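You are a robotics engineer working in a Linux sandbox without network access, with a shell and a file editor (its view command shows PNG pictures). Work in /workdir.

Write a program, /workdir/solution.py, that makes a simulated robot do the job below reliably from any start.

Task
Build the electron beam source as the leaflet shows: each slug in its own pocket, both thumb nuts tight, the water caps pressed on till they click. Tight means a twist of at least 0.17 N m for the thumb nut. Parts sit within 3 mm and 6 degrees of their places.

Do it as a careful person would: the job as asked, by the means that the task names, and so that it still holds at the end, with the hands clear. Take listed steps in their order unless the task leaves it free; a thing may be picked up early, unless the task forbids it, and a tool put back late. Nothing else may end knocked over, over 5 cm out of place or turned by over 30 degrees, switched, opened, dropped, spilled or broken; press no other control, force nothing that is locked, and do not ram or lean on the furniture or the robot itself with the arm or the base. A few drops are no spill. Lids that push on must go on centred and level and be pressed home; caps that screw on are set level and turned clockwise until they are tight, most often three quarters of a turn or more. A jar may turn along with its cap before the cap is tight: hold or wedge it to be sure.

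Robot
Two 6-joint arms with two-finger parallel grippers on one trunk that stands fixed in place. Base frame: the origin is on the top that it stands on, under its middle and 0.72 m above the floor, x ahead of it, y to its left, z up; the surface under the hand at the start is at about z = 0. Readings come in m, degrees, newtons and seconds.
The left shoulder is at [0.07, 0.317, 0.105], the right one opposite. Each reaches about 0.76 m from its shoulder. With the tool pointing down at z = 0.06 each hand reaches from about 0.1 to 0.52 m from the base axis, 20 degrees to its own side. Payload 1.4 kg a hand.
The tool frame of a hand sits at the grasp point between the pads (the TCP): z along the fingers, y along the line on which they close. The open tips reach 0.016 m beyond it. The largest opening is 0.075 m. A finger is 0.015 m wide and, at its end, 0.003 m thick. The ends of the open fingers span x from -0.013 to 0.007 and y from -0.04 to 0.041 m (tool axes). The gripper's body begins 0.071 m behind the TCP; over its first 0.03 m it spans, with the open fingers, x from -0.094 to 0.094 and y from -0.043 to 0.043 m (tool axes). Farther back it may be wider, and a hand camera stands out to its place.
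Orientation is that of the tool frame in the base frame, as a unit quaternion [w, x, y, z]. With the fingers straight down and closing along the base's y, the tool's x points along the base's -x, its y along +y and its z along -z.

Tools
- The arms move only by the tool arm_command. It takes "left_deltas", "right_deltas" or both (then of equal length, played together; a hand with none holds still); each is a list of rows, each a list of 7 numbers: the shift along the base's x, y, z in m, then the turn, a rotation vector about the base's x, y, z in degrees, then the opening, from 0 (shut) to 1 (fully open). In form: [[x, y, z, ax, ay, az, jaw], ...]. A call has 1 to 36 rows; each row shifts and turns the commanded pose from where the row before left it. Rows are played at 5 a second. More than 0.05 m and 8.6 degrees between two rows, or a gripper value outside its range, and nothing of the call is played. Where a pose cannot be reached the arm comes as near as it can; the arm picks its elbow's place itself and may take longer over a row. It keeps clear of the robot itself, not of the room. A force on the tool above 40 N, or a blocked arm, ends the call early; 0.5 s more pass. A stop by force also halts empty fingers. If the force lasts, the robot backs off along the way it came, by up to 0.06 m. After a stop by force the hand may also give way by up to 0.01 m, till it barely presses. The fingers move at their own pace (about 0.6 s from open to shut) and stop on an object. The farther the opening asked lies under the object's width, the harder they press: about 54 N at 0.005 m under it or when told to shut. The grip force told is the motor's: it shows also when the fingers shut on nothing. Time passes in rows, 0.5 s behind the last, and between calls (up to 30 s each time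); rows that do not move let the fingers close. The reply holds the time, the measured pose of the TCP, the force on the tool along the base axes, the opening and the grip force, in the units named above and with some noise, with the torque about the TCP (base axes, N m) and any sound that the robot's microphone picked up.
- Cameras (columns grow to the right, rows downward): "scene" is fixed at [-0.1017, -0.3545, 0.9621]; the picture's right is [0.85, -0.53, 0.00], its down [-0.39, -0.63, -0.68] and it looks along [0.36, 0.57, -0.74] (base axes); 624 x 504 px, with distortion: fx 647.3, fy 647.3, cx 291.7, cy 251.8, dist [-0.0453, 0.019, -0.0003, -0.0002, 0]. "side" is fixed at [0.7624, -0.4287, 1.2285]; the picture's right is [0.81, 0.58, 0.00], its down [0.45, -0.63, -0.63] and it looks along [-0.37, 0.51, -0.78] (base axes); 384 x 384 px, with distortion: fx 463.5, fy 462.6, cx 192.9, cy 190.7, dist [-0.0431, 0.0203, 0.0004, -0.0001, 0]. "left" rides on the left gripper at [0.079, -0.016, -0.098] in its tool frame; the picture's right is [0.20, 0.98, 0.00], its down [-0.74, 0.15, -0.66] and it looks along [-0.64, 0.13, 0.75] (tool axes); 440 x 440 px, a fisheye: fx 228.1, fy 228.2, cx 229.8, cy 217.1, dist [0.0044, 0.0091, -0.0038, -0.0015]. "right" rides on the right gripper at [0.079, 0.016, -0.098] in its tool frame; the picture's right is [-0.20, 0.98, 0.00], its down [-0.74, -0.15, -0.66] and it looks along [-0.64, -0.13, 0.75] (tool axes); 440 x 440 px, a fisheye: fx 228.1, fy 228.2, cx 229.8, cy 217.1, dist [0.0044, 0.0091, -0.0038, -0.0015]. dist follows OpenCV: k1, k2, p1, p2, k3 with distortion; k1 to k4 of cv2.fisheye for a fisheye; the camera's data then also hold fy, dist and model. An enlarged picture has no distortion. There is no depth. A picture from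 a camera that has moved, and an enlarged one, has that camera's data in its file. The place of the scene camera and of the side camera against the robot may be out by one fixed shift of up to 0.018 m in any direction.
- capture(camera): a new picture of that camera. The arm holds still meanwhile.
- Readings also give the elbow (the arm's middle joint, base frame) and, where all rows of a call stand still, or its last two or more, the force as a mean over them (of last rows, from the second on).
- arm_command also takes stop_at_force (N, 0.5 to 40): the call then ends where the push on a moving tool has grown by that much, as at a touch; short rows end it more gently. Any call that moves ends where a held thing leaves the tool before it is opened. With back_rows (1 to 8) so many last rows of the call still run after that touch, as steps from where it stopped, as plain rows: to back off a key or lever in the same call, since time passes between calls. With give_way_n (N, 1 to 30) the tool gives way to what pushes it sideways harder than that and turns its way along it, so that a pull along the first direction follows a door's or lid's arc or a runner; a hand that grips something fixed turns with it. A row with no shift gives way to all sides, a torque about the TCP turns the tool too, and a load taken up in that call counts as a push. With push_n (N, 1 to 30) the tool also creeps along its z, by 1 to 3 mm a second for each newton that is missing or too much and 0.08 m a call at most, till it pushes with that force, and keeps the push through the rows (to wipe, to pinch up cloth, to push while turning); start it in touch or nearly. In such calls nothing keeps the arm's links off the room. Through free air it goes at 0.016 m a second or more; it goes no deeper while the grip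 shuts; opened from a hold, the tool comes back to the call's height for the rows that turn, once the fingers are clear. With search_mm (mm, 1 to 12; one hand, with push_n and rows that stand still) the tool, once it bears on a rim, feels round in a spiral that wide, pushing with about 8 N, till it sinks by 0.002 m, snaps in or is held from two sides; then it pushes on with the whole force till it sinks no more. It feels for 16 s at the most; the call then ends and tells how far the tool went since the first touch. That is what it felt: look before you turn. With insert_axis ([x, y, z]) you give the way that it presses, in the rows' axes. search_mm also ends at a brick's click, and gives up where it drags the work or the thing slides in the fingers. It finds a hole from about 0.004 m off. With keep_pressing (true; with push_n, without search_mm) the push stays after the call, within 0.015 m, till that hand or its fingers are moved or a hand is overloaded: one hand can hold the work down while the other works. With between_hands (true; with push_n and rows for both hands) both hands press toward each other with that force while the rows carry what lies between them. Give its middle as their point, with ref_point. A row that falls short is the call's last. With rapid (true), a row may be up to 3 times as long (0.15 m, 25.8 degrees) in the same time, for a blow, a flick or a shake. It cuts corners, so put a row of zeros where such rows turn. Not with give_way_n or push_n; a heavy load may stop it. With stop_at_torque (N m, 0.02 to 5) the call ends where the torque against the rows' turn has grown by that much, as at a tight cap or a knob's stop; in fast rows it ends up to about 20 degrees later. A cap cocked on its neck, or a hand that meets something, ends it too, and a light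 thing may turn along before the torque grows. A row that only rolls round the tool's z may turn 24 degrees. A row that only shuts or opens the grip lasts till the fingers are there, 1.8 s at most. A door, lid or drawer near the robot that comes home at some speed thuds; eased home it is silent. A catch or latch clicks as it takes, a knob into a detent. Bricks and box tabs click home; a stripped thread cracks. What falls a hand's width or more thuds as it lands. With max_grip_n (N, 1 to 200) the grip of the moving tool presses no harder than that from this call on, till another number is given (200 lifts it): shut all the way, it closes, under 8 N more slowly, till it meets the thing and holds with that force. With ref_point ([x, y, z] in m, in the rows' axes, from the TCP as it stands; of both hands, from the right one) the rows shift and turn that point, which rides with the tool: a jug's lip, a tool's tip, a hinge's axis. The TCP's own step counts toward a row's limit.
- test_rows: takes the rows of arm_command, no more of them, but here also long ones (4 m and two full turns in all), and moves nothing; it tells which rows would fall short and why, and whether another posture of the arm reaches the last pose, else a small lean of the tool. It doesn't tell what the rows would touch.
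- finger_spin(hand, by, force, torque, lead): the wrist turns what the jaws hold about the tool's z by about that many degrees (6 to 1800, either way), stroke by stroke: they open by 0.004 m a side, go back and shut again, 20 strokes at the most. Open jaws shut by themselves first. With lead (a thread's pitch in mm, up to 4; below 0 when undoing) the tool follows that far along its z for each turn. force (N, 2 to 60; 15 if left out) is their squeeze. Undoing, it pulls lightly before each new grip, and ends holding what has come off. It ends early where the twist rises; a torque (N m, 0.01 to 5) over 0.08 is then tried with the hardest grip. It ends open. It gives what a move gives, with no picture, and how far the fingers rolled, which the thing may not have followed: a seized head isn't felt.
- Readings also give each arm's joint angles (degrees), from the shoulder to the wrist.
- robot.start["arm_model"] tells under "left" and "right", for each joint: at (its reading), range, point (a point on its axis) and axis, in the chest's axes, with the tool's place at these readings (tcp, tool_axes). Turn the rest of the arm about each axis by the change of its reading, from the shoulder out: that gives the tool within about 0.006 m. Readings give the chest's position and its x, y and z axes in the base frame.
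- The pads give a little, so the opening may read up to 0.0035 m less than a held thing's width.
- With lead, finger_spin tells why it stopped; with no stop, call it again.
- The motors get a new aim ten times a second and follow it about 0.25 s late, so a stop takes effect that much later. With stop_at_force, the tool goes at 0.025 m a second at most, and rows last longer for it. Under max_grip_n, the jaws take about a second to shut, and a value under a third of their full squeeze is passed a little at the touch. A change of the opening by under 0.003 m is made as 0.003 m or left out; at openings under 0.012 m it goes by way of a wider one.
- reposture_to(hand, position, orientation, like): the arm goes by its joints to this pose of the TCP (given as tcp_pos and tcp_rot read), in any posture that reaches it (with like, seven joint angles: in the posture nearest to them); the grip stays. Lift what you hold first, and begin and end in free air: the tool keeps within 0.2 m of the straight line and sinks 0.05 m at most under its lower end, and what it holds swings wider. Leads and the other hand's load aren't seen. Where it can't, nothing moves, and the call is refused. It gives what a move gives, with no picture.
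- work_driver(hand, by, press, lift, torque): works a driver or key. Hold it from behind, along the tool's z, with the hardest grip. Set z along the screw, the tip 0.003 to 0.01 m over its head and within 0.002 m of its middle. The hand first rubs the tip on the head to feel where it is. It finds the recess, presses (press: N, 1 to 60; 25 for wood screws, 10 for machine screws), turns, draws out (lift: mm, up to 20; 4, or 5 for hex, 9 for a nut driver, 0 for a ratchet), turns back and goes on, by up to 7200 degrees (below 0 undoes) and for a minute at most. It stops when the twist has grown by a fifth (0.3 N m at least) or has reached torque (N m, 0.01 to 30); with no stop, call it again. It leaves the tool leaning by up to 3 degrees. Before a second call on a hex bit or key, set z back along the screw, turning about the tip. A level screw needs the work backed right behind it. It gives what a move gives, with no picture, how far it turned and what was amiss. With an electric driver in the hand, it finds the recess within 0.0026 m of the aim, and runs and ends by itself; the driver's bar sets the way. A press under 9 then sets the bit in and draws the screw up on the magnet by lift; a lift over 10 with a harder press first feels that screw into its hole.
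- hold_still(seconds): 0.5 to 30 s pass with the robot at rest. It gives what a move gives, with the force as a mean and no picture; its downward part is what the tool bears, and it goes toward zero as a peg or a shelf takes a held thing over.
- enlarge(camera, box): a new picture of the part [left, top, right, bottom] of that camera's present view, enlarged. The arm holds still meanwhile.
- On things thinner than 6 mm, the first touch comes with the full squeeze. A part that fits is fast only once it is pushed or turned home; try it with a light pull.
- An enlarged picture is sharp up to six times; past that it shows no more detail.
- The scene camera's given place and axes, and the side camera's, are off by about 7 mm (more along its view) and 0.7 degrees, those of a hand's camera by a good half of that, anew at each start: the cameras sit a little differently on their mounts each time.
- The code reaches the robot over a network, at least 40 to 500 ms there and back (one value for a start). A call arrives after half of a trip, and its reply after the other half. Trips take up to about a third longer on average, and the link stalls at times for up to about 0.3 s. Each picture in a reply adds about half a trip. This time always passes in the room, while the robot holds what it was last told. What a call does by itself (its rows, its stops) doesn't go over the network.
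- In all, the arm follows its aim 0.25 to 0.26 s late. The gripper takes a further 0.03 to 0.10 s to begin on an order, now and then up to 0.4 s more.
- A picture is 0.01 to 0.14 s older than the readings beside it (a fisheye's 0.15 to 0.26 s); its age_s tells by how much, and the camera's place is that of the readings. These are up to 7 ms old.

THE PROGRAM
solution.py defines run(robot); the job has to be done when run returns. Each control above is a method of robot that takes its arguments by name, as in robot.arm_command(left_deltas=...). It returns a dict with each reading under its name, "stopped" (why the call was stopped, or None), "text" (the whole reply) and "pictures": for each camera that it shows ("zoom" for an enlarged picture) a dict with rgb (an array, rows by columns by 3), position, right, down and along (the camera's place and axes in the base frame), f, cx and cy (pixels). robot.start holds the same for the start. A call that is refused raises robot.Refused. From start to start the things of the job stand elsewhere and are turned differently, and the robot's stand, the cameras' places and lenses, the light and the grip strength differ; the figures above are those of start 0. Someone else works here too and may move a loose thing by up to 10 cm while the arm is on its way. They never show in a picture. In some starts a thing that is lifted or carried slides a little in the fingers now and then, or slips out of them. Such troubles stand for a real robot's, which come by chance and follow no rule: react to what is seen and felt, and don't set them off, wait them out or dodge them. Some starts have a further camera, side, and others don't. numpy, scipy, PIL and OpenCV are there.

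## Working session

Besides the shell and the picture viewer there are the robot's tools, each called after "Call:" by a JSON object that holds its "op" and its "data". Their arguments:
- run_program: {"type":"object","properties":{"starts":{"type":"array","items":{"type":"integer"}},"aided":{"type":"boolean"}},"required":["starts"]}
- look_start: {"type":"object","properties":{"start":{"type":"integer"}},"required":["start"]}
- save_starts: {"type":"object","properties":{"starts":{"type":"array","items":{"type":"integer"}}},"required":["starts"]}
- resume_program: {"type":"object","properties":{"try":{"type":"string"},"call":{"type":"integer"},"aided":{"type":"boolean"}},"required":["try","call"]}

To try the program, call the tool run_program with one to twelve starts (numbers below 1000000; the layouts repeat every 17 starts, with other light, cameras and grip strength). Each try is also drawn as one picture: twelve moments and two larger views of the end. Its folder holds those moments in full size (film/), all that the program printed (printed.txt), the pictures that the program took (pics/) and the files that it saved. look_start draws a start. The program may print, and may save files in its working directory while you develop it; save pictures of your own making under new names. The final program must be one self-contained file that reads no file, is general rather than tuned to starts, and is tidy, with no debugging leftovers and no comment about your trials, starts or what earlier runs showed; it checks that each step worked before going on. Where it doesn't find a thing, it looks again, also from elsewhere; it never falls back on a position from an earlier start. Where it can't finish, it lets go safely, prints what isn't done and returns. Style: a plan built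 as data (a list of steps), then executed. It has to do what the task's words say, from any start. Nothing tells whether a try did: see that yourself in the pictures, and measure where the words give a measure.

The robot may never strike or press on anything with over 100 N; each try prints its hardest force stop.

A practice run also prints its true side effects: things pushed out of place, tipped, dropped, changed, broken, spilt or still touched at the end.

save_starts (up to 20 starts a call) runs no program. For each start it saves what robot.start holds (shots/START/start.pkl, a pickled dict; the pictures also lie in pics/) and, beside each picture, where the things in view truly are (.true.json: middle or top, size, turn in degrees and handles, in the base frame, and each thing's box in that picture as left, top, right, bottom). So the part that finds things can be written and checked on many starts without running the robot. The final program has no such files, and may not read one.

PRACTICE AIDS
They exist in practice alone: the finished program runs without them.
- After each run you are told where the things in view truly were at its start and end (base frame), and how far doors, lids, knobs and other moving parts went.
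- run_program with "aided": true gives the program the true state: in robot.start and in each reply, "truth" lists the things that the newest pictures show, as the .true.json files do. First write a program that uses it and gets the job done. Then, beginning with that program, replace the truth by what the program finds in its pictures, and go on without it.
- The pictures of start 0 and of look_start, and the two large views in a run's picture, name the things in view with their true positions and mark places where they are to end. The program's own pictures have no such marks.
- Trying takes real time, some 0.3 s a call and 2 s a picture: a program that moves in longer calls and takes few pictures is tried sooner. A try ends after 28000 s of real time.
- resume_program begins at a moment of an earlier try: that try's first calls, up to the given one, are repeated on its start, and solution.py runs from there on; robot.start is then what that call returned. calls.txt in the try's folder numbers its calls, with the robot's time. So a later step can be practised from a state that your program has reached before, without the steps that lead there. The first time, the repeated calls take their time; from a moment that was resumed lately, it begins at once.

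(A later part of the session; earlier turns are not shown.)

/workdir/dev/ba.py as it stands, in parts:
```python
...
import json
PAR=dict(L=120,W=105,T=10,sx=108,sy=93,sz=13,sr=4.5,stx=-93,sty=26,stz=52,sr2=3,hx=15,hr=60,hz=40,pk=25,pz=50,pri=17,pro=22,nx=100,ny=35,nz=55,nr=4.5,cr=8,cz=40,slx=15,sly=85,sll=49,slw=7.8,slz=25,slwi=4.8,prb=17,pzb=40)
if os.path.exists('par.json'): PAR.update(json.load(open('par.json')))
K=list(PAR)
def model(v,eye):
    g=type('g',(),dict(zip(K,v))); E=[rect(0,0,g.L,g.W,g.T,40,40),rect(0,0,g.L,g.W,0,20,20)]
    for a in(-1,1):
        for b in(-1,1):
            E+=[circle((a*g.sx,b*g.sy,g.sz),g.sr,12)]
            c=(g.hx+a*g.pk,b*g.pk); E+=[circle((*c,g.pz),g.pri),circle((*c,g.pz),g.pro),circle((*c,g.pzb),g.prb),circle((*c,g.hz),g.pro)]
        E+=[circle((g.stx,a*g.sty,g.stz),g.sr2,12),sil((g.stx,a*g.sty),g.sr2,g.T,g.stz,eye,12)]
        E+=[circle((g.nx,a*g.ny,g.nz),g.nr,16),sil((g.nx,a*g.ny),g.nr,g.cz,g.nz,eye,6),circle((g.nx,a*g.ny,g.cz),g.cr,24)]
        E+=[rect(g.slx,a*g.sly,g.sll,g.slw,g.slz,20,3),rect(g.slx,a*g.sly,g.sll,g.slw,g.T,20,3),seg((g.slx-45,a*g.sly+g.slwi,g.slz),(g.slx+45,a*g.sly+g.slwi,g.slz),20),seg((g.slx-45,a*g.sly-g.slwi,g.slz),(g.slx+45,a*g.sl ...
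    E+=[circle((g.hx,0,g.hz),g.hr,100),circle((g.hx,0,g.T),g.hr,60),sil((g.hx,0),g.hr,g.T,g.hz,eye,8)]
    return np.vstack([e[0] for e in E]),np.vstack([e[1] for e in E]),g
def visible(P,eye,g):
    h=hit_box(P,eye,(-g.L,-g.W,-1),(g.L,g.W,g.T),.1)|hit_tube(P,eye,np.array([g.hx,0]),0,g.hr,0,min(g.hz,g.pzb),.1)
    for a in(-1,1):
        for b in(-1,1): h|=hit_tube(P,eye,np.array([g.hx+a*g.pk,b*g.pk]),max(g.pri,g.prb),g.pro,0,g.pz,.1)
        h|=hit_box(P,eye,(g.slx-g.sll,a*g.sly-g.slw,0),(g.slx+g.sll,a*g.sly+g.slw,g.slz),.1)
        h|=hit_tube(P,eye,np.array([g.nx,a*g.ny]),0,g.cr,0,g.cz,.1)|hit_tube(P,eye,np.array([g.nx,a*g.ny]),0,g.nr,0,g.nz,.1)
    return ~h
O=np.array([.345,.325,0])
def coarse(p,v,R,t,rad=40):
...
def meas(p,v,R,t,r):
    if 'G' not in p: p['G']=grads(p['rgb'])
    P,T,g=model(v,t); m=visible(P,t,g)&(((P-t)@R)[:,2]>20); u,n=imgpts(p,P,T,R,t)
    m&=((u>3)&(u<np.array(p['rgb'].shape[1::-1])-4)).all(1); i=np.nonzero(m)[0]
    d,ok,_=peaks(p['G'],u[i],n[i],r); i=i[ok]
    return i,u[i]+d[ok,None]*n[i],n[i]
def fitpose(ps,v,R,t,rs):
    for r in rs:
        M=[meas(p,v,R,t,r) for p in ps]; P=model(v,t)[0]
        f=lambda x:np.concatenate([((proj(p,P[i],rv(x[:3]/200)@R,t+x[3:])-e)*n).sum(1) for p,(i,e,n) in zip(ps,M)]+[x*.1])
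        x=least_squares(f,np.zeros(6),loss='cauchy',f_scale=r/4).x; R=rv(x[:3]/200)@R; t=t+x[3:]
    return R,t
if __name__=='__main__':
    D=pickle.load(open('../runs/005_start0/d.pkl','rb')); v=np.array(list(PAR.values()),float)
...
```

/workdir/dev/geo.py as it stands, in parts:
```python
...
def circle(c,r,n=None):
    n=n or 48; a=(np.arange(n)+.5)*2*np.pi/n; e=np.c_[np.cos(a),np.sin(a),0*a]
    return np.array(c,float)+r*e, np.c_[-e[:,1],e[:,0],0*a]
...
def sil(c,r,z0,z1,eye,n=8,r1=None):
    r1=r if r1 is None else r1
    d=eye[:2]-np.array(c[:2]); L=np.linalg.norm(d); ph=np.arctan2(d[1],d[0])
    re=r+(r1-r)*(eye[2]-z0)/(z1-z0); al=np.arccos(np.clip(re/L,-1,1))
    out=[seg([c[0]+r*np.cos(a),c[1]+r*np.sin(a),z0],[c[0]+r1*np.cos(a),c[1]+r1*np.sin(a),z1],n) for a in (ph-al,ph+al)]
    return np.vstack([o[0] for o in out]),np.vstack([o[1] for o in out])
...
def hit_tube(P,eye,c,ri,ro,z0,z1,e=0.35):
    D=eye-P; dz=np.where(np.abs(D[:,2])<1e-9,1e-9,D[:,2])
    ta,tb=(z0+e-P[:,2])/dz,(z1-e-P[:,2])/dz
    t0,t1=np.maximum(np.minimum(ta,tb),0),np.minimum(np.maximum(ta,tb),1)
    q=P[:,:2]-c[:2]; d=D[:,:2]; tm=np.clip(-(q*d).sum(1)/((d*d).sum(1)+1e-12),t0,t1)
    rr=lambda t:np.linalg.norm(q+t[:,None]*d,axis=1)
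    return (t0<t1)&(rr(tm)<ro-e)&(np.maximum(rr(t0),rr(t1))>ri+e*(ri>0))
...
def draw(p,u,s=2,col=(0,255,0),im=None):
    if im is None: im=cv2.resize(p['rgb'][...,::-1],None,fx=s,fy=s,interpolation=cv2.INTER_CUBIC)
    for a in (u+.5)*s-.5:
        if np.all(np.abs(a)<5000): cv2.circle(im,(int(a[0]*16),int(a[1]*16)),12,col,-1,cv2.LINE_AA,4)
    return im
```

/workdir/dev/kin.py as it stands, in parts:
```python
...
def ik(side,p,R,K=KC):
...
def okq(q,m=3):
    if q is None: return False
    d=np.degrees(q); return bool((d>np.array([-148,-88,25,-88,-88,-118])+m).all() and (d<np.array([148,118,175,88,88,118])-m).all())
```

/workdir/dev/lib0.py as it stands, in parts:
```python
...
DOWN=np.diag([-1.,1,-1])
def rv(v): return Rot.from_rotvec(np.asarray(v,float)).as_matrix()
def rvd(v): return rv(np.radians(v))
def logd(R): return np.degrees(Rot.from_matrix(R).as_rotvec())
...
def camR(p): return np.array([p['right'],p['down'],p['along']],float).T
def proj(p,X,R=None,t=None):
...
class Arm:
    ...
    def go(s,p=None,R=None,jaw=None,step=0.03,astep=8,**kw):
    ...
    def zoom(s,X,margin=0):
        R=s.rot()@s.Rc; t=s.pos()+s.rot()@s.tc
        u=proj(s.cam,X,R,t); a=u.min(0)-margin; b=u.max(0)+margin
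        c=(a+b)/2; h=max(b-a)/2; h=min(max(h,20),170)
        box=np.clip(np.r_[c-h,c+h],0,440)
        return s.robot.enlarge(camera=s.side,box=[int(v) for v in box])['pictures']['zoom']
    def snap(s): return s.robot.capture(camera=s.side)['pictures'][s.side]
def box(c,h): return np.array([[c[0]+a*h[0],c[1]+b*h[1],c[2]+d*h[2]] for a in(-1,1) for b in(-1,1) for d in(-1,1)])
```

View /workdir/pics/a.png

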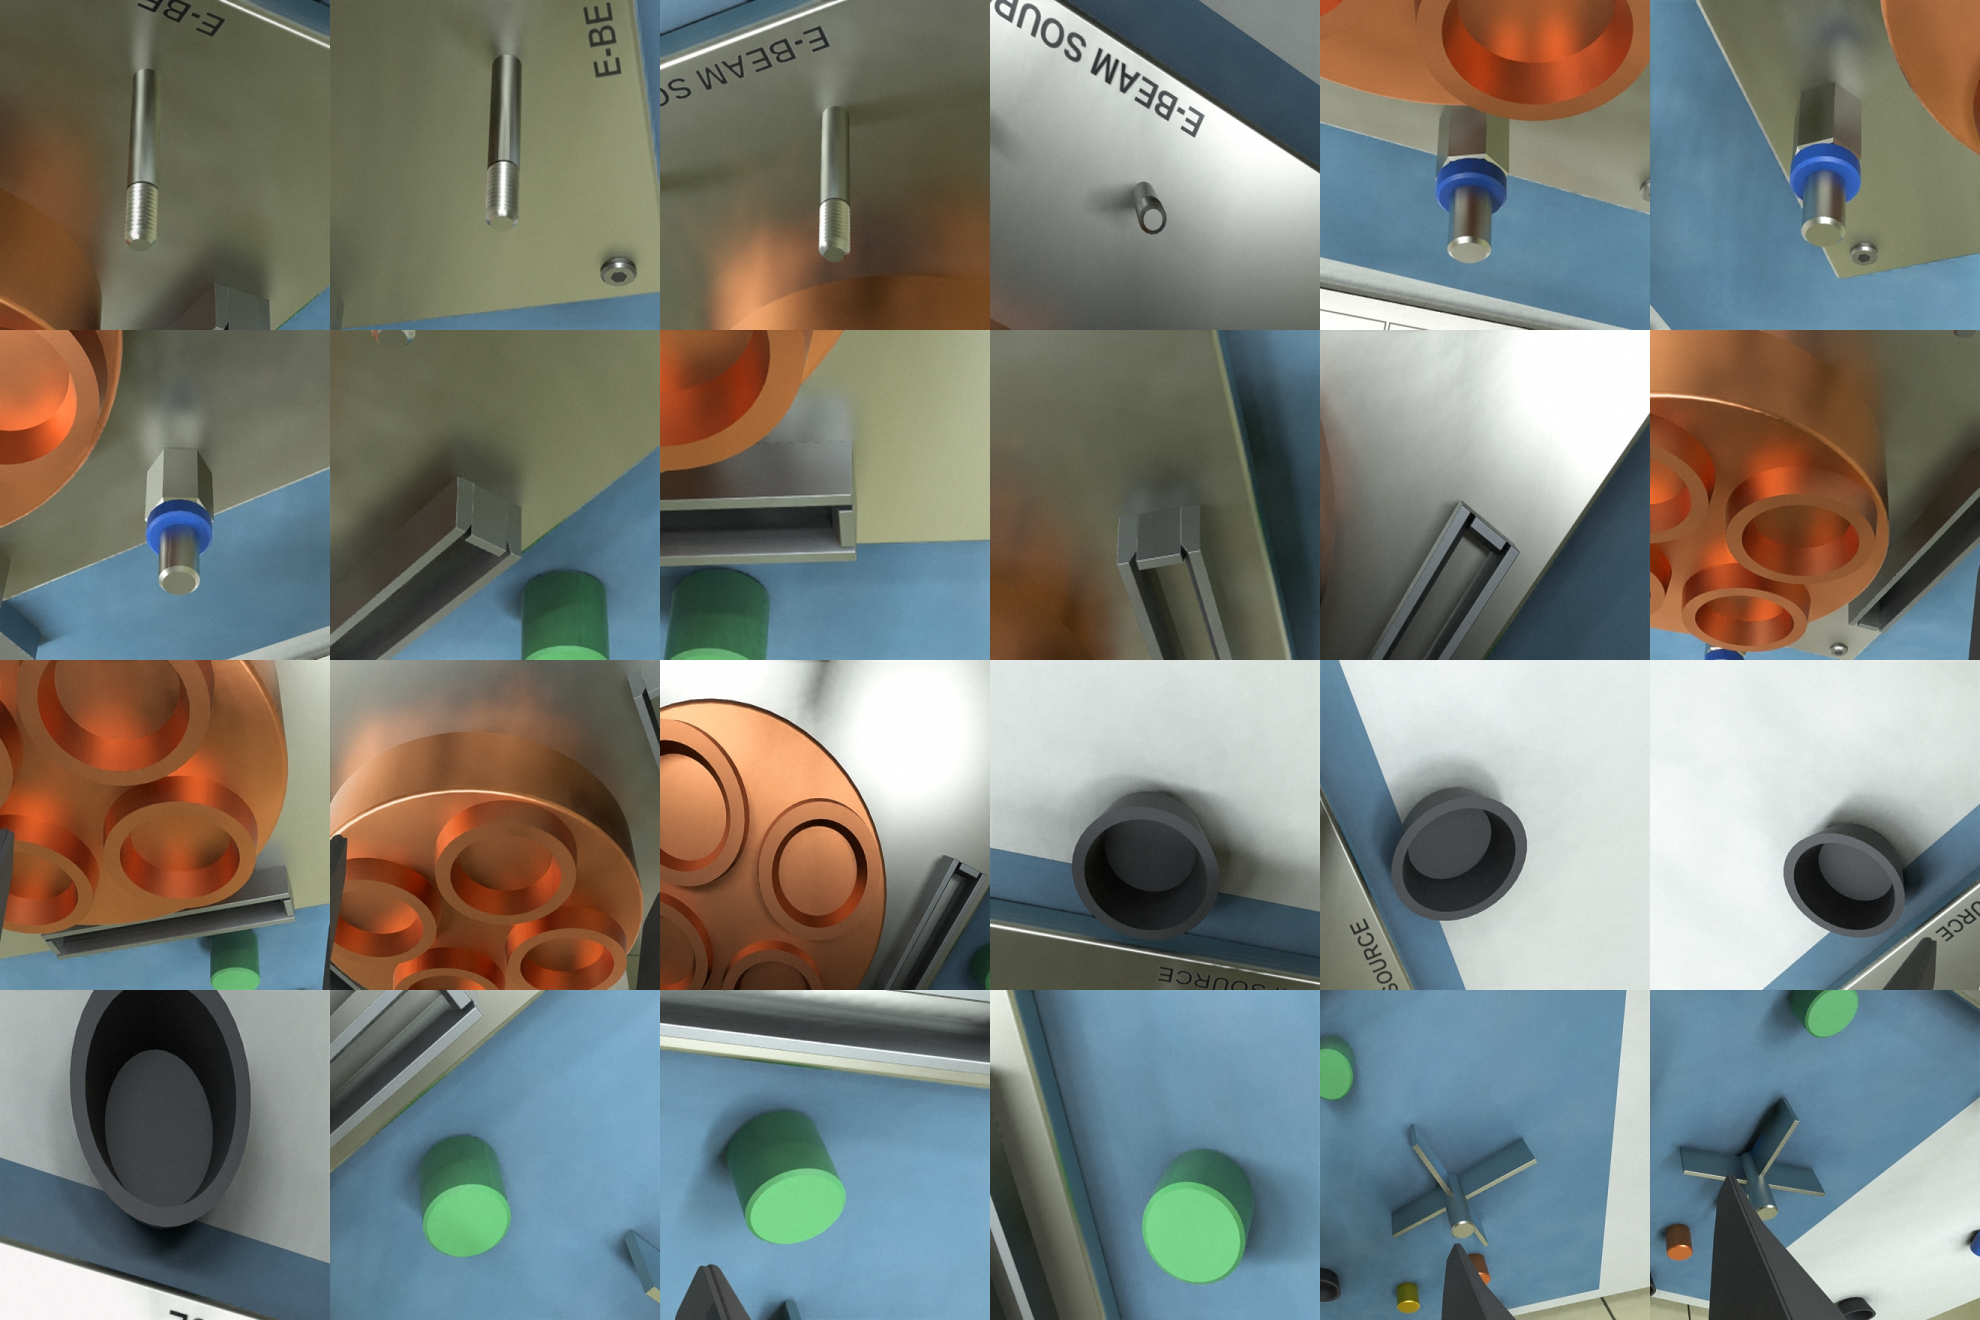

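View /workdir/pics/b.png

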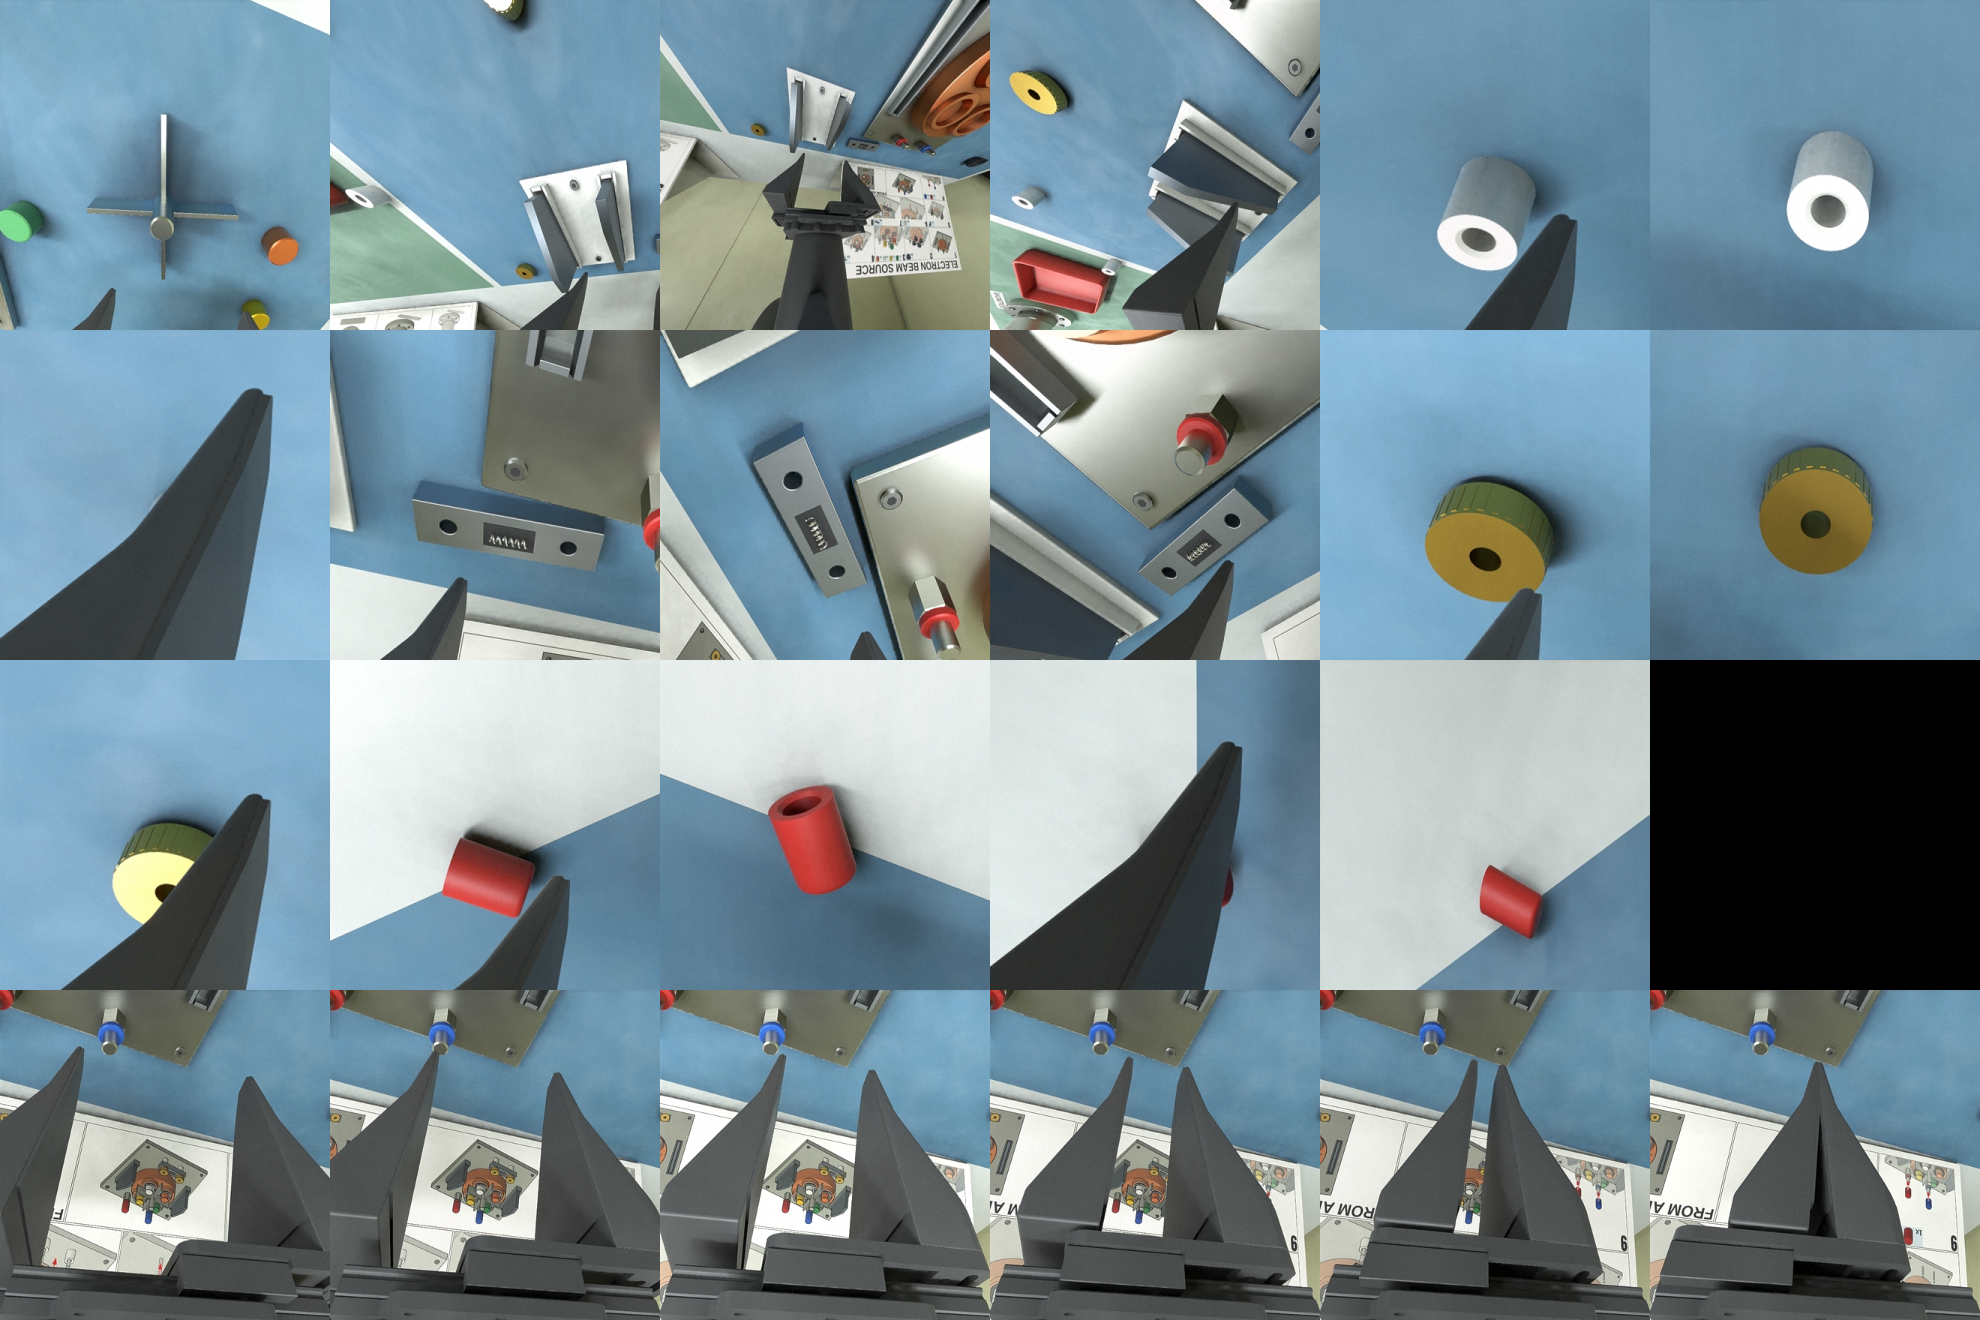

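```bash
cd /workdir/dev; cat > e3.py <<'EOF'
def pathok(A,p,R):
    w=logd(R@A.R.T)
    return all(okq(ik(A.side,A.p+(p-A.p)*s,rvd(w*s)@A.R),1) for s in np.linspace(0.1,1,10))
def lowest(p,R):
    X=np.array([[0,.045,.016],[0,-.045,.016],[-.094,.06,-.06],[-.094,-.06,-.06],[.1,0,-.09],[-.15,0,-.2]])@R.T+p
    return X[:,2].min(),X[:,0].max()
def run(robot):
    pole=[t for t in robot.start['truth'] if t['name']=='pole piece']
    C=np.array([0.345,pole[0]['centre'][1]+0.18,0.02]); print(C)
    rng=np.random.default_rng(1); D=[]; G=[]
    for side in('left','right'):
        A=Arm(robot,side); sg=1 if side=='left' else -1
        if side=='right' and C[1]>0.2: break
        A.go([0.3,sg*0.3,0.15],DOWN); n=0
        if side=='left':
            G.append(dict(name='leaf',w=A.snap()))
        for k in range(20000):
            p=np.array([rng.uniform(.15,.5),rng.uniform(-.25,.25)+C[1]*.7+sg*.09,rng.uniform(.1,.25)])
            az=np.degrees(np.arctan2(p[1]-sg*.3,p[0]-.06))
            R=rvd([0,0,az])@rvd([rng.normal(0,12),rng.uniform(-45,25),0])@rvd([0,0,rng.uniform(-100,100)])@DOWN
            lo,far=lowest(p,R)
            if lo<0.085 or far>0.54 or np.hypot(p[0],p[1])<0.22: continue
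            c=(C-p-R@A.tc)@(R@A.Rc)
            if np.degrees(np.arctan2(np.hypot(c[0],c[1]),c[2]))>38 or c[1]>-0.2*c[2] or c[2]<0.2: continue
            if not pathok(A,p,R) or np.linalg.norm(logd(R@A.R.T))>70: continue
            w=logd(R@A.R.T)
            if min(lowest(A.p+(p-A.p)*s,rvd(w*s)@A.R)[0] for s in (.25,.5,.75))<0.085: continue
            A.go(p,R,step=0.045); A.r=robot.hold_still(seconds=0.5)
            D.append(dict(side=side,C=C,r={k:v for k,v in A.r.items() if k!='pictures'},z=A.zoom(box(C,[0.1,0.09,0.01])),cmd=(A.p,A.R))); n+=1
            if n>=30: break
        A.go([0.3,sg*0.3,0.15],DOWN)
        sc=robot.start['pictures']['scene']
        if side=='left' and sc['position'][0]>0.8 and sc['position'][2]<0.7:
            for jaw in(1,0.3):
                p=np.array([.33,.15,.2]); v=p-sc['position']; v/=np.linalg.norm(v); z=np.cross(v,np.cross([0,0,-1],v)); z/=np.linalg.norm(z); z2=z
                for x in (v,np.cross(z,v),-np.cross(z,v)):
                    R=np.array([x,np.cross(z,x),z]).T
                    if not pathok(A,p,R): print('no'); continue
                    A.go(p,R,jaw); A.r=robot.hold_still(seconds=0.5)
                    for h in(.19,.075):
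                        u=proj(sc,p-z*h*.65); w=sc['f']*h/np.linalg.norm(p-sc['position'])
                        G.append(dict(name='grip',r={k:v for k,v in A.r.items() if k!='pictures'},z=robot.enlarge(camera='scene',box=[int(max(a,0)) for a in(*(u-w),*(u+w))])['pictures']['zoom']))
            A.go([0.3,sg*0.3,0.15],DOWN,1)
        A.go([0.15,sg*0.5,0.15],rvd([0,0,sg*60])@DOWN) if side=='left' and C[1]<.2 else None
    pickle.dump((D,G),open('d.pkl','wb'))
    print(len(D),len(G))
EOF
cat lib0.py kin.py e3.py > ../solution.py
```

```text
(no output)
```

Call:
{"op": "run_program", "data": {"starts": [1,4,2], "aided": true}}

```text
start 1: the program ran to its end; ended at 268 s after 203 calls; force stops 0; side effects: none; picture: runs/007_start1/film.png
truly, at the start (base frame, m): crucible liner middle [0.205, -0.057, 0.009], turned 11.0 degrees; copper slug middle [0.407, 0.22, 0.012], turned -86.0 degrees; crucible liner middle [0.486, 0.183, 0.009], turned -22.0 degrees; alumina slug middle [0.199, 0.092, 0.012], turned -80.0 degrees; crucible liner middle [0.269, 0.307, 0.009], turned 16.0 degrees; nitride slug middle [0.34, 0.169, 0.012], turned -175.0 degrees; crucible liner middle [0.265, 0.385, 0.009], turned 85.0 degrees; chromia slug middle [0.45, 0.364, 0.012], turned 158.0 degrees; divider cross middle [0.163, 0.187, 0.026], turned 0.0 degrees; pole piece middle [0.455, -0.155, 0.038], turned -90.0 degrees; pole piece middle [0.455, -0.225, 0.038], turned 90.0 degrees; ceramic insulator middle [0.511, -0.075, 0.009], turned 150.0 degrees; ceramic insulator middle [0.196, -0.16, 0.009], turned -77.0 degrees; emitter block middle [0.534, -0.334, 0.007], turned -166.0 degrees; thumb nut middle [0.274, -0.243, 0.007], turned -67.0 degrees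; thumb nut middle [0.218, -0.108, 0.007], turned 94.0 degrees
truly, at the end (base frame, m): crucible liner middle [0.205, -0.057, 0.009], turned 11.0 degrees; copper slug middle [0.407, 0.22, 0.012], turned -86.0 degrees; crucible liner middle [0.486, 0.183, 0.009], turned -22.0 degrees; alumina slug middle [0.199, 0.092, 0.012], turned -80.0 degrees; crucible liner middle [0.269, 0.307, 0.009], turned 16.0 degrees; nitride slug middle [0.34, 0.169, 0.012], turned -175.0 degrees; crucible liner middle [0.265, 0.385, 0.009], turned 85.0 degrees; chromia slug middle [0.45, 0.364, 0.012], turned 158.0 degrees; divider cross middle [0.163, 0.187, 0.026], turned 0.0 degrees; pole piece middle [0.455, -0.155, 0.038], turned -90.0 degrees; pole piece middle [0.455, -0.225, 0.038], turned 90.0 degrees; ceramic insulator middle [0.511, -0.075, 0.009], turned 150.0 degrees; ceramic insulator middle [0.196, -0.16, 0.009], turned -77.0 degrees; emitter block middle [0.534, -0.334, 0.007], turned -166.0 degrees; thumb nut middle [0.274, -0.243, 0.007], turned -67.0 degrees; thumb nut middle [0.218, -0.108, 0.007], turned 94.0 degrees
[0.345 0.025 0.02 ]
no
no
stopped stopped in row 9 (left hand): the arm was blocked (forearm on something outside); the commanded pose is now the measured one
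60 9

start 4: the program ran to its end; ended at 101 s after 93 calls; force stops 0; side effects: none; picture: runs/007_start4/film.png
truly, at the start (base frame, m): crucible liner middle [0.201, 0.467, 0.009], turned -22.0 degrees; copper slug middle [0.233, 0.528, 0.012], turned -2.0 degrees; crucible liner middle [0.255, 0.395, 0.009], turned 132.0 degrees; alumina slug middle [0.512, 0.626, 0.012], turned -23.0 degrees; crucible liner middle [0.482, 0.245, 0.009], turned -45.0 degrees; nitride slug middle [0.184, 0.257, 0.012], turned 107.0 degrees; crucible liner middle [0.118, 0.539, 0.009], turned 147.0 degrees; chromia slug middle [0.392, 0.633, 0.012], turned -115.0 degrees; divider cross middle [0.378, 0.495, 0.026], turned -120.0 degrees; pole piece middle [0.455, 0.045, 0.038], turned -90.0 degrees; pole piece middle [0.455, -0.025, 0.038], turned 90.0 degrees; ceramic insulator middle [0.172, 0.202, 0.009], turned -177.0 degrees; ceramic insulator middle [0.246, 0.104, 0.009], turned -41.0 degrees; emitter block middle [0.241, -0.051, 0.007], turned 0.0 degrees; thumb nut middle [0.305, -0.122, 0.007], turned 69.0 degrees; thumb nut middle [0.16, 0.098, 0.007], turned -168.0 degrees
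truly, at the end (base frame, m): crucible liner middle [0.201, 0.467, 0.009], turned -22.0 degrees; copper slug middle [0.233, 0.528, 0.012], turned -2.0 degrees; crucible liner middle [0.255, 0.395, 0.009], turned 132.0 degrees; alumina slug middle [0.512, 0.626, 0.012], turned -23.0 degrees; crucible liner middle [0.482, 0.245, 0.009], turned -45.0 degrees; nitride slug middle [0.184, 0.257, 0.012], turned 107.0 degrees; crucible liner middle [0.118, 0.539, 0.009], turned 147.0 degrees; chromia slug middle [0.392, 0.633, 0.012], turned -115.0 degrees; divider cross middle [0.378, 0.495, 0.026], turned -120.0 degrees; pole piece middle [0.455, 0.045, 0.038], turned -90.0 degrees; pole piece middle [0.455, -0.025, 0.038], turned 90.0 degrees; ceramic insulator middle [0.172, 0.202, 0.009], turned -177.0 degrees; ceramic insulator middle [0.246, 0.104, 0.009], turned -41.0 degrees; emitter block middle [0.241, -0.051, 0.007], turned 0.0 degrees; thumb nut middle [0.305, -0.122, 0.007], turned 69.0 degrees; thumb nut middle [0.16, 0.098, 0.007], turned -168.0 degrees
[0.345 0.225 0.02 ]
30 1

start 2: the program ran to its end; ended at 192 s after 186 calls; force stops 0; side effects: none; picture: runs/007_start2/film.png
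truly, at the start (base frame, m): crucible liner middle [0.278, 0.155, 0.009], turned -179.0 degrees; copper slug middle [0.218, 0.085, 0.012], turned -168.0 degrees; crucible liner middle [0.435, 0.247, 0.009], turned -79.0 degrees; alumina slug middle [0.546, 0.275, 0.012], turned -146.0 degrees; crucible liner middle [0.499, -0.083, 0.009], turned -119.0 degrees; nitride slug middle [0.326, 0.28, 0.012], turned -132.0 degrees; crucible liner middle [0.204, 0.246, 0.009], turned -173.0 degrees; chromia slug middle [0.548, 0.21, 0.012], turned -132.0 degrees; divider cross middle [0.392, 0.104, 0.026], turned 137.0 degrees; pole piece middle [0.455, -0.255, 0.038], turned -90.0 degrees; pole piece middle [0.455, -0.325, 0.038], turned 90.0 degrees; ceramic insulator middle [0.543, -0.032, 0.009], turned -19.0 degrees; ceramic insulator middle [0.18, -0.023, 0.009], turned 37.0 degrees; emitter block middle [0.171, -0.223, 0.007], turned 96.0 degrees; thumb nut middle [0.227, -0.505, 0.007], turned -106.0 degrees; thumb nut middle [0.318, -0.455, 0.007], turned 51.0 degrees
truly, at the end (base frame, m): crucible liner middle [0.278, 0.155, 0.009], turned -179.0 degrees; copper slug middle [0.218, 0.085, 0.012], turned -168.0 degrees; crucible liner middle [0.435, 0.247, 0.009], turned -79.0 degrees; alumina slug middle [0.546, 0.275, 0.012], turned -146.0 degrees; crucible liner middle [0.499, -0.083, 0.009], turned -119.0 degrees; nitride slug middle [0.326, 0.28, 0.012], turned -132.0 degrees; crucible liner middle [0.204, 0.246, 0.009], turned -173.0 degrees; chromia slug middle [0.548, 0.21, 0.012], turned -132.0 degrees; divider cross middle [0.392, 0.104, 0.026], turned 137.0 degrees; pole piece middle [0.455, -0.255, 0.038], turned -90.0 degrees; pole piece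 middle [0.455, -0.325, 0.038], turned 90.0 degrees; ceramic insulator middle [0.543, -0.032, 0.009], turned -19.0 degrees; ceramic insulator middle [0.18, -0.023, 0.009], turned 37.0 degrees; emitter block middle [0.171, -0.223, 0.007], turned 96.0 degrees; thumb nut middle [0.227, -0.505, 0.007], turned -106.0 degrees; thumb nut middle [0.318, -0.455, 0.007], turned 51.0 degrees
[ 0.345 -0.075  0.02 ]
stopped stopped in row 7 (left hand): the arm was blocked; the commanded pose is now the measured one
stopped stopped in row 6 (left hand): the arm was blocked (forearm on something outside); the commanded pose is now the measured one
60 1
```

```bash
cd /workdir; ls runs/007_start2/film; python3 -c "
import cv2,numpy as np,pickle,glob
D,G=pickle.load(open('runs/007_start1/d.pkl','rb'))
ims=[cv2.resize(g['z']['rgb'][...,::-1],(468,378)) for g in G[1:]]
a=[cv2.resize(cv2.imread(sorted(glob.glob(f'runs/007_start{s}/film/*'))[i]),(468,378)) for s,i in((1,7),(2,5),(2,6),(2,8))]
cv2.imwrite('pics/a.png',np.vstack([np.hstack(ims[:4]),np.hstack(ims[4:8]),np.hstack(a)]))
D,G=pickle.load(open('runs/007_start2/d.pkl','rb'))
for d in D[:30]: 
    if np.linalg.norm(d['cmd'][0]-d['r']['left_tcp_pos'])>0.005: print(d['cmd'][0],d['r']['left_tcp_pos'])
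"
```

```text
00_0s.png
01_17s.png
02_30s.png
03_46s.png
04_63s.png
05_75s.png
06_93s.png
07_104s.png
08_127s.png
09_150s.png
10_167s.png
11_192s.png
[0.1622722  0.17260446 0.2425532 ] [0.1768, 0.1617, 0.2386]
[0.24757396 0.11344322 0.24189807] [0.263, 0.0988, 0.2394]
[0.26155894 0.18417191 0.14778494] [0.2768, 0.1705, 0.1439]
[ 0.26646024 -0.042359    0.1165858 ] [0.2821, -0.0535, 0.1117]
[0.37347797 0.05110032 0.18473301] [0.3904, 0.0399, 0.1821]
[0.34082882 0.01933751 0.16995985] [0.3549, 0.0081, 0.168]
[0.2667727  0.02177194 0.2490444 ] [0.2819, 0.011, 0.2455]
[ 0.25422819 -0.02867007  0.20858691] [0.2697, -0.0394, 0.2038]
[0.22547855 0.02662637 0.22302947] [0.2398, 0.0147, 0.2175]
[0.26577759 0.05529165 0.16918586] [0.2829, 0.0433, 0.1675]
[ 0.23749799 -0.00831543  0.19184805] [0.2525, -0.02, 0.1885]
[0.25848515 0.06263834 0.13832587] [0.2724, 0.0514, 0.1337]
[0.26272863 0.16799245 0.21331414] [0.2785, 0.1567, 0.2084]
[0.30057621 0.04628611 0.23520092] [0.3167, 0.0317, 0.2349]
[ 0.32766695 -0.00186654  0.19872135] [0.3421, -0.0129, 0.1943]
[ 0.31162152 -0.03201159  0.14335122] [0.3263, -0.0452, 0.1387]
[0.24576433 0.07087079 0.2166203 ] [0.2609, 0.058, 0.208]
[ 0.38511813 -0.0145379   0.16591887] [0.3962, -0.0268, 0.1604]
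[ 0.22249165 -0.02860256  0.22033074] [0.2385, -0.0391, 0.2173]
[0.38694355 0.05224017 0.23189588] [0.4018, 0.0406, 0.2281]
[ 0.30045474 -0.01207787  0.11190791] [0.3156, -0.0235, 0.1103]
[ 0.41405621 -0.04379444  0.14768345] [0.4256, -0.0546, 0.1473]
[0.25365159 0.1633717  0.17225944] [0.2677, 0.1527, 0.1714]
[0.44998137 0.11387371 0.19287707] [0.4642, 0.0987, 0.1918]
[0.41012313 0.10473457 0.16968888] [0.4253, 0.0926, 0.1649]
[0.25415327 0.17494917 0.22622775] [0.2725, 0.1616, 0.2238]
```

View /workdir/pics/a.png

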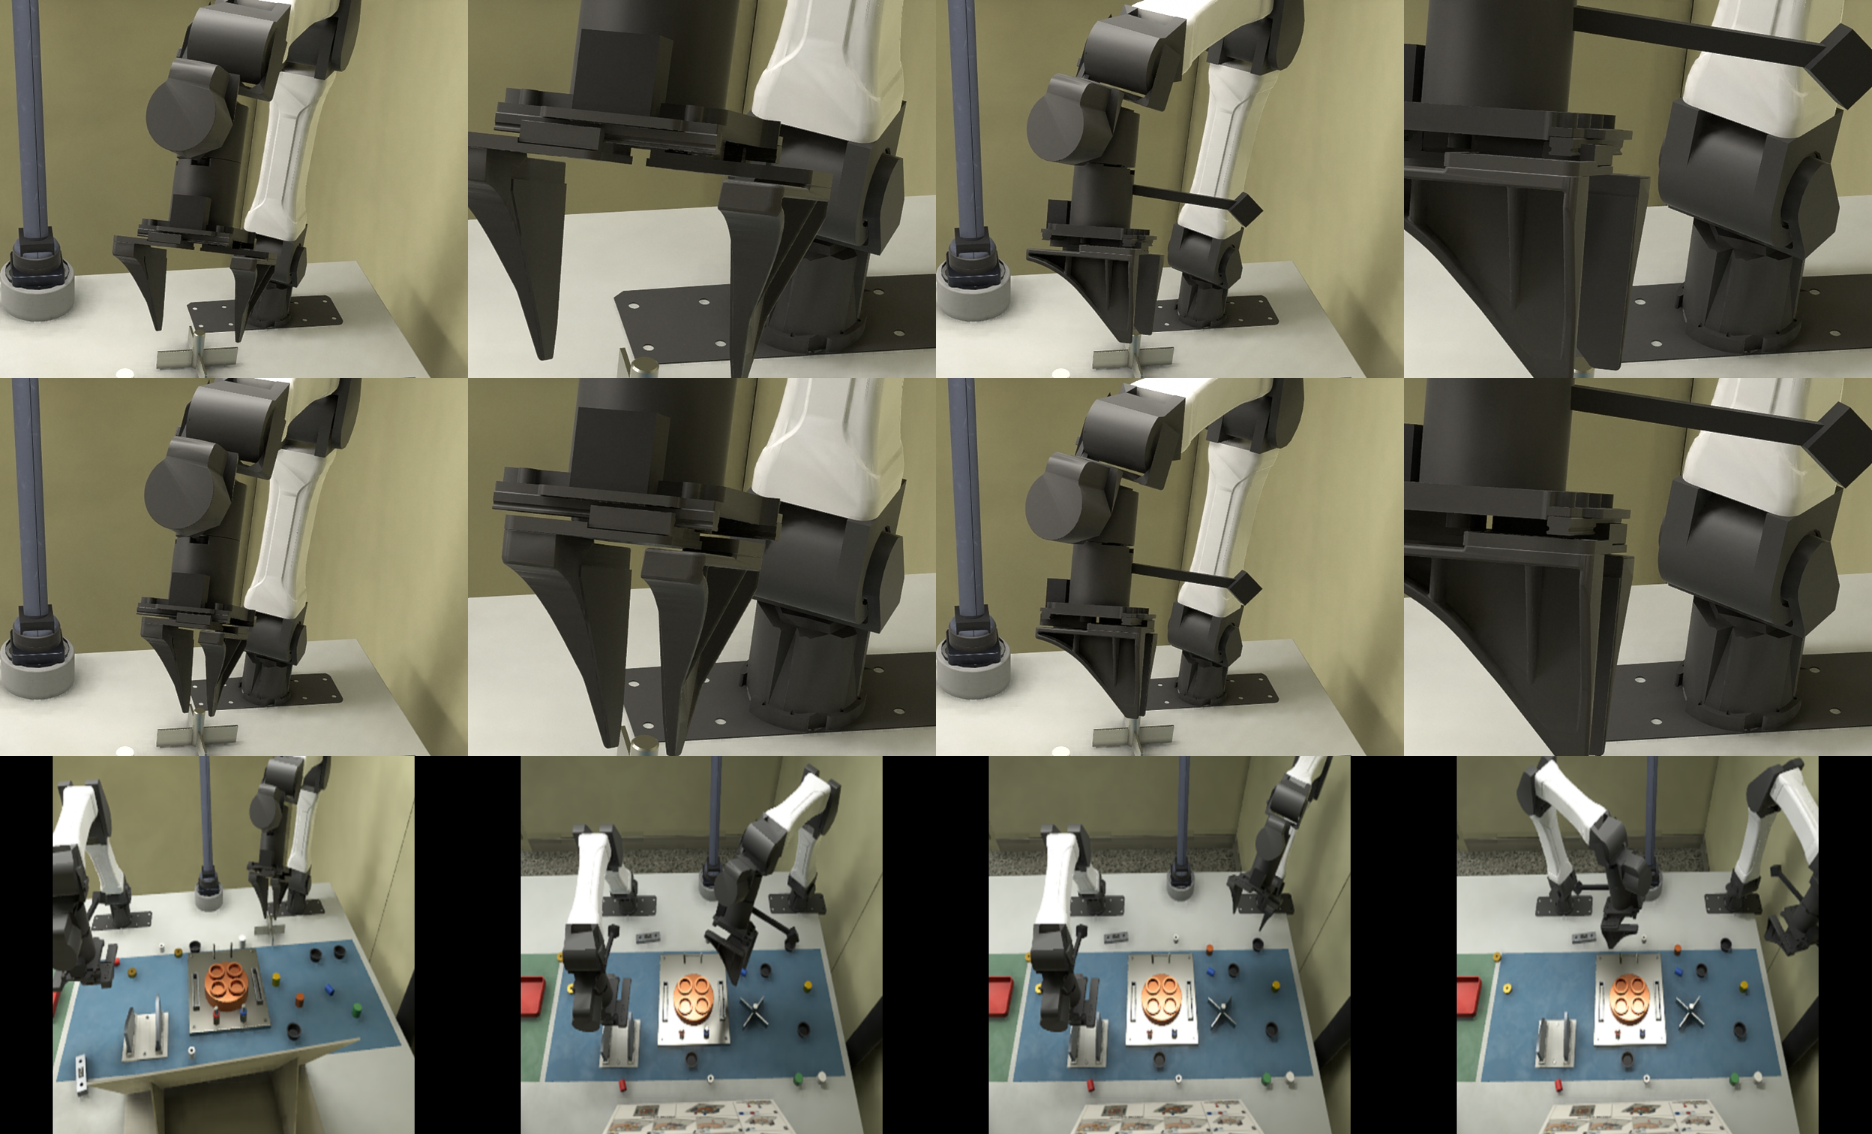

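```bash
cd /workdir/dev; rm par.json; python3 - <<'EOF'
s=open('ba.py').read()
s=s.replace("PAR=dict(L=120,W=105,T=10,sx=108,sy=93,sz=13,sr=4.5,stx=-93,sty=26,stz=52,sr2=3,hx=15,hr=60,hz=40,pk=25,pz=50,pri=17,pro=22,nx=100,ny=35,nz=55,nr=4.5,cr=8,cz=40,slx=15,sly=85,sll=49,slw=7.8,slz=25,slwi=4.8,prb=17,pzb=40)",
"PAR=dict(L=119.3,W=104.3,T=10,sx=107.5,sy=92.5,sz=12.5,sr=4.5,stx=-93,sty=26,stz=53,sr2=3,srt=2,stz2=40,hx=15,hr=60,hz=39.3,pk=25,pz=50,pri=17,pro=21.5,prob=22.3,nx=100,ny=35,nz=55,nr=5,nrt=4,cr=8,cz=40,slx=15,sly=85,sll=49.4,slw=8,slz=25,slwi=6,prb=14.6,pzb=40)")
s=s.replace("circle((*c,g.hz),g.pro)]","circle((*c,g.pzb),g.prob)]")
s=s.replace("circle((g.stx,a*g.sty,g.stz),g.sr2,12),sil((g.stx,a*g.sty),g.sr2,g.T,g.stz,eye,12)","circle((g.stx,a*g.sty,g.stz),g.srt,12),circle((g.stx,a*g.sty,g.stz2),g.sr2+.15,12),sil((g.stx,a*g.sty),g.sr2,g.T,g.stz2,eye,12)")
s=s.replace("circle((g.nx,a*g.ny,g.nz),g.nr,16)","circle((g.nx,a*g.ny,g.nz),g.nrt,16)")
s=s.replace("    return ~h","        h|=hit_tube(P,eye,np.array([g.stx,a*g.sty]),0,g.sr2,0,g.stz,.1)\n    return ~h")
s=s[:s.index("if __name__")]
s+='''
def solve(V,v,rs):
    for r in rs:
        M=[[meas(p,v,R,t,r if p['f']<800 else r*2) for p in ps] for ps,R,t in V]
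        def fj(j,vv,y):
            ps,R,t=V[j]; P=model(vv,t)[0]
            return np.concatenate([((proj(p,P[i],rv(y[:3]/200)@R,t+y[3:])-e)*n).sum(1) for p,(i,e,n) in zip(ps,M[j])])
        n=len(K); B=[]
        for j in range(len(V)):
            z=np.zeros(6); r0=fj(j,v,z); B.append((r0,np.array([(fj(j,v+1e-3*e,z)-r0)/1e-3 for e in np.eye(n)]+[(fj(j,v,1e-3*e)-r0)/1e-3 for e in np.eye(6)]).T,np.r_[np.arange(n),n+6*j+np.arange(6)]))
        x=np.zeros(n+6*len(V))
        for k in range(10):
            H=np.eye(len(x))*.01; b=np.zeros(len(x))
            for r0,J,ix in B:
                w=1/(1+((r0+J@x[ix])/(r/5))**2); H[np.ix_(ix,ix)]+=J.T@(J*w[:,None]); b[ix]-=J.T@(w*r0)
            for k_,val in (('pk',25),('pzb',40),('hx',15)): i=K.index(k_); H[i,i]+=1e8; b[i]+=1e8*(val-v[i])
            x=np.linalg.solve(H,b)
        v=v+x[:n]
        for j,w_ in enumerate(V): y=x[n+6*j:][:6]; w_[1]=rv(y[:3]/200)@w_[1]; w_[2]=w_[2]+y[3:]
        print(np.median(np.abs(np.concatenate([r0+J@x[ix] for r0,J,ix in B]))))
    return v
if __name__=='__main__':
    v=np.array(list(PAR.values()),float); V=[]
    for d in pickle.load(open('../runs/005_start0/d.pkl','rb')):
        p=d['z2']; R,t=camR(p),(p['position']-O)*1000
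        R=coarse(p,v,R,t,70); R,t=fitpose([d['z'],p],v,R,t,[12,12,8,8,5,5,3]); V.append([[d['z'],p],R,t])
    for d in pickle.load(open('../runs/006_start0/d.pkl','rb'))[0][:15]:
        p=d['w']; R,t=camR(p),(p['position']-O)*1000
        R=coarse(p,v,R,t,30); R,t=fitpose([p],v,R,t,[8,8,5,5,3,2]); R,t=fitpose([p,d['z']],v,R,t,[8,5,5,3]); V.append([[p,d['z']],R,t])
    for s,y in ((1,.025),(4,.225)):
      for d in pickle.load(open(f'../runs/007_start{s}/d.pkl','rb'))[0][::3]:
        p=d['z']; R,t=camR(p),(p['position']-[.345,y,0])*1000
        R=coarse(p,v,R,t,70); R,t=fitpose([p],v,R,t,[12,12,8,8,5,5,3]); V.append([[p],R,t])
    v=solve(V,v,[4,4,3,3,2,2])
    par={k:round(float(a),2) for k,a in zip(K,v)}; print(par); json.dump(par,open('par.json','w'))
    ims=[]
    for j in (16,19,23,24,26,31):
        ps,R,t=V[j]; p=ps[-1]; P,T,g=model(v,t); ims.append(draw(p,proj(p,P[visible(P,t,g)],R,t),1.5))
    cv2.imwrite('../pics/a.png',np.vstack([np.hstack(ims[:3]),np.hstack(ims[3:])]))
'''
open('ba.py','w').write(s)
EOF
time python3 ba.py
```

```text
0.33807130359753823
0.30695854212699436
0.29135568988778443
0.28685386782353517
0.26681998272289875
0.2654309497735029
{'L': 118.83, 'W': 104.54, 'T': 9.24, 'sx': 107.1, 'sy': 91.98, 'sz': 11.39, 'sr': 4.96, 'stx': -93.14, 'sty': 26.01, 'stz': 53.23, 'sr2': 2.93, 'srt': 1.74, 'stz2': 41.11, 'hx': 15.0, 'hr': 59.9, 'hz': 39.1, 'pk': 25.0, 'pz': 49.03, 'pri': 16.92, 'pro': 21.47, 'prob': 22.48, 'nx': 99.94, 'ny': 35.02, 'nz': 54.28, 'nr': 4.9, 'nrt': 3.72, 'cr': 8.4, 'cz': 36.86, 'slx': 14.85, 'sly': 85.02, 'sll': 49.51, 'slw': 8.5, 'slz': 23.89, 'slwi': 5.86, 'prb': 14.55, 'pzb': 40.0}
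real	0m41.216s
user	0m44.905s
sys	0m1.639s
```

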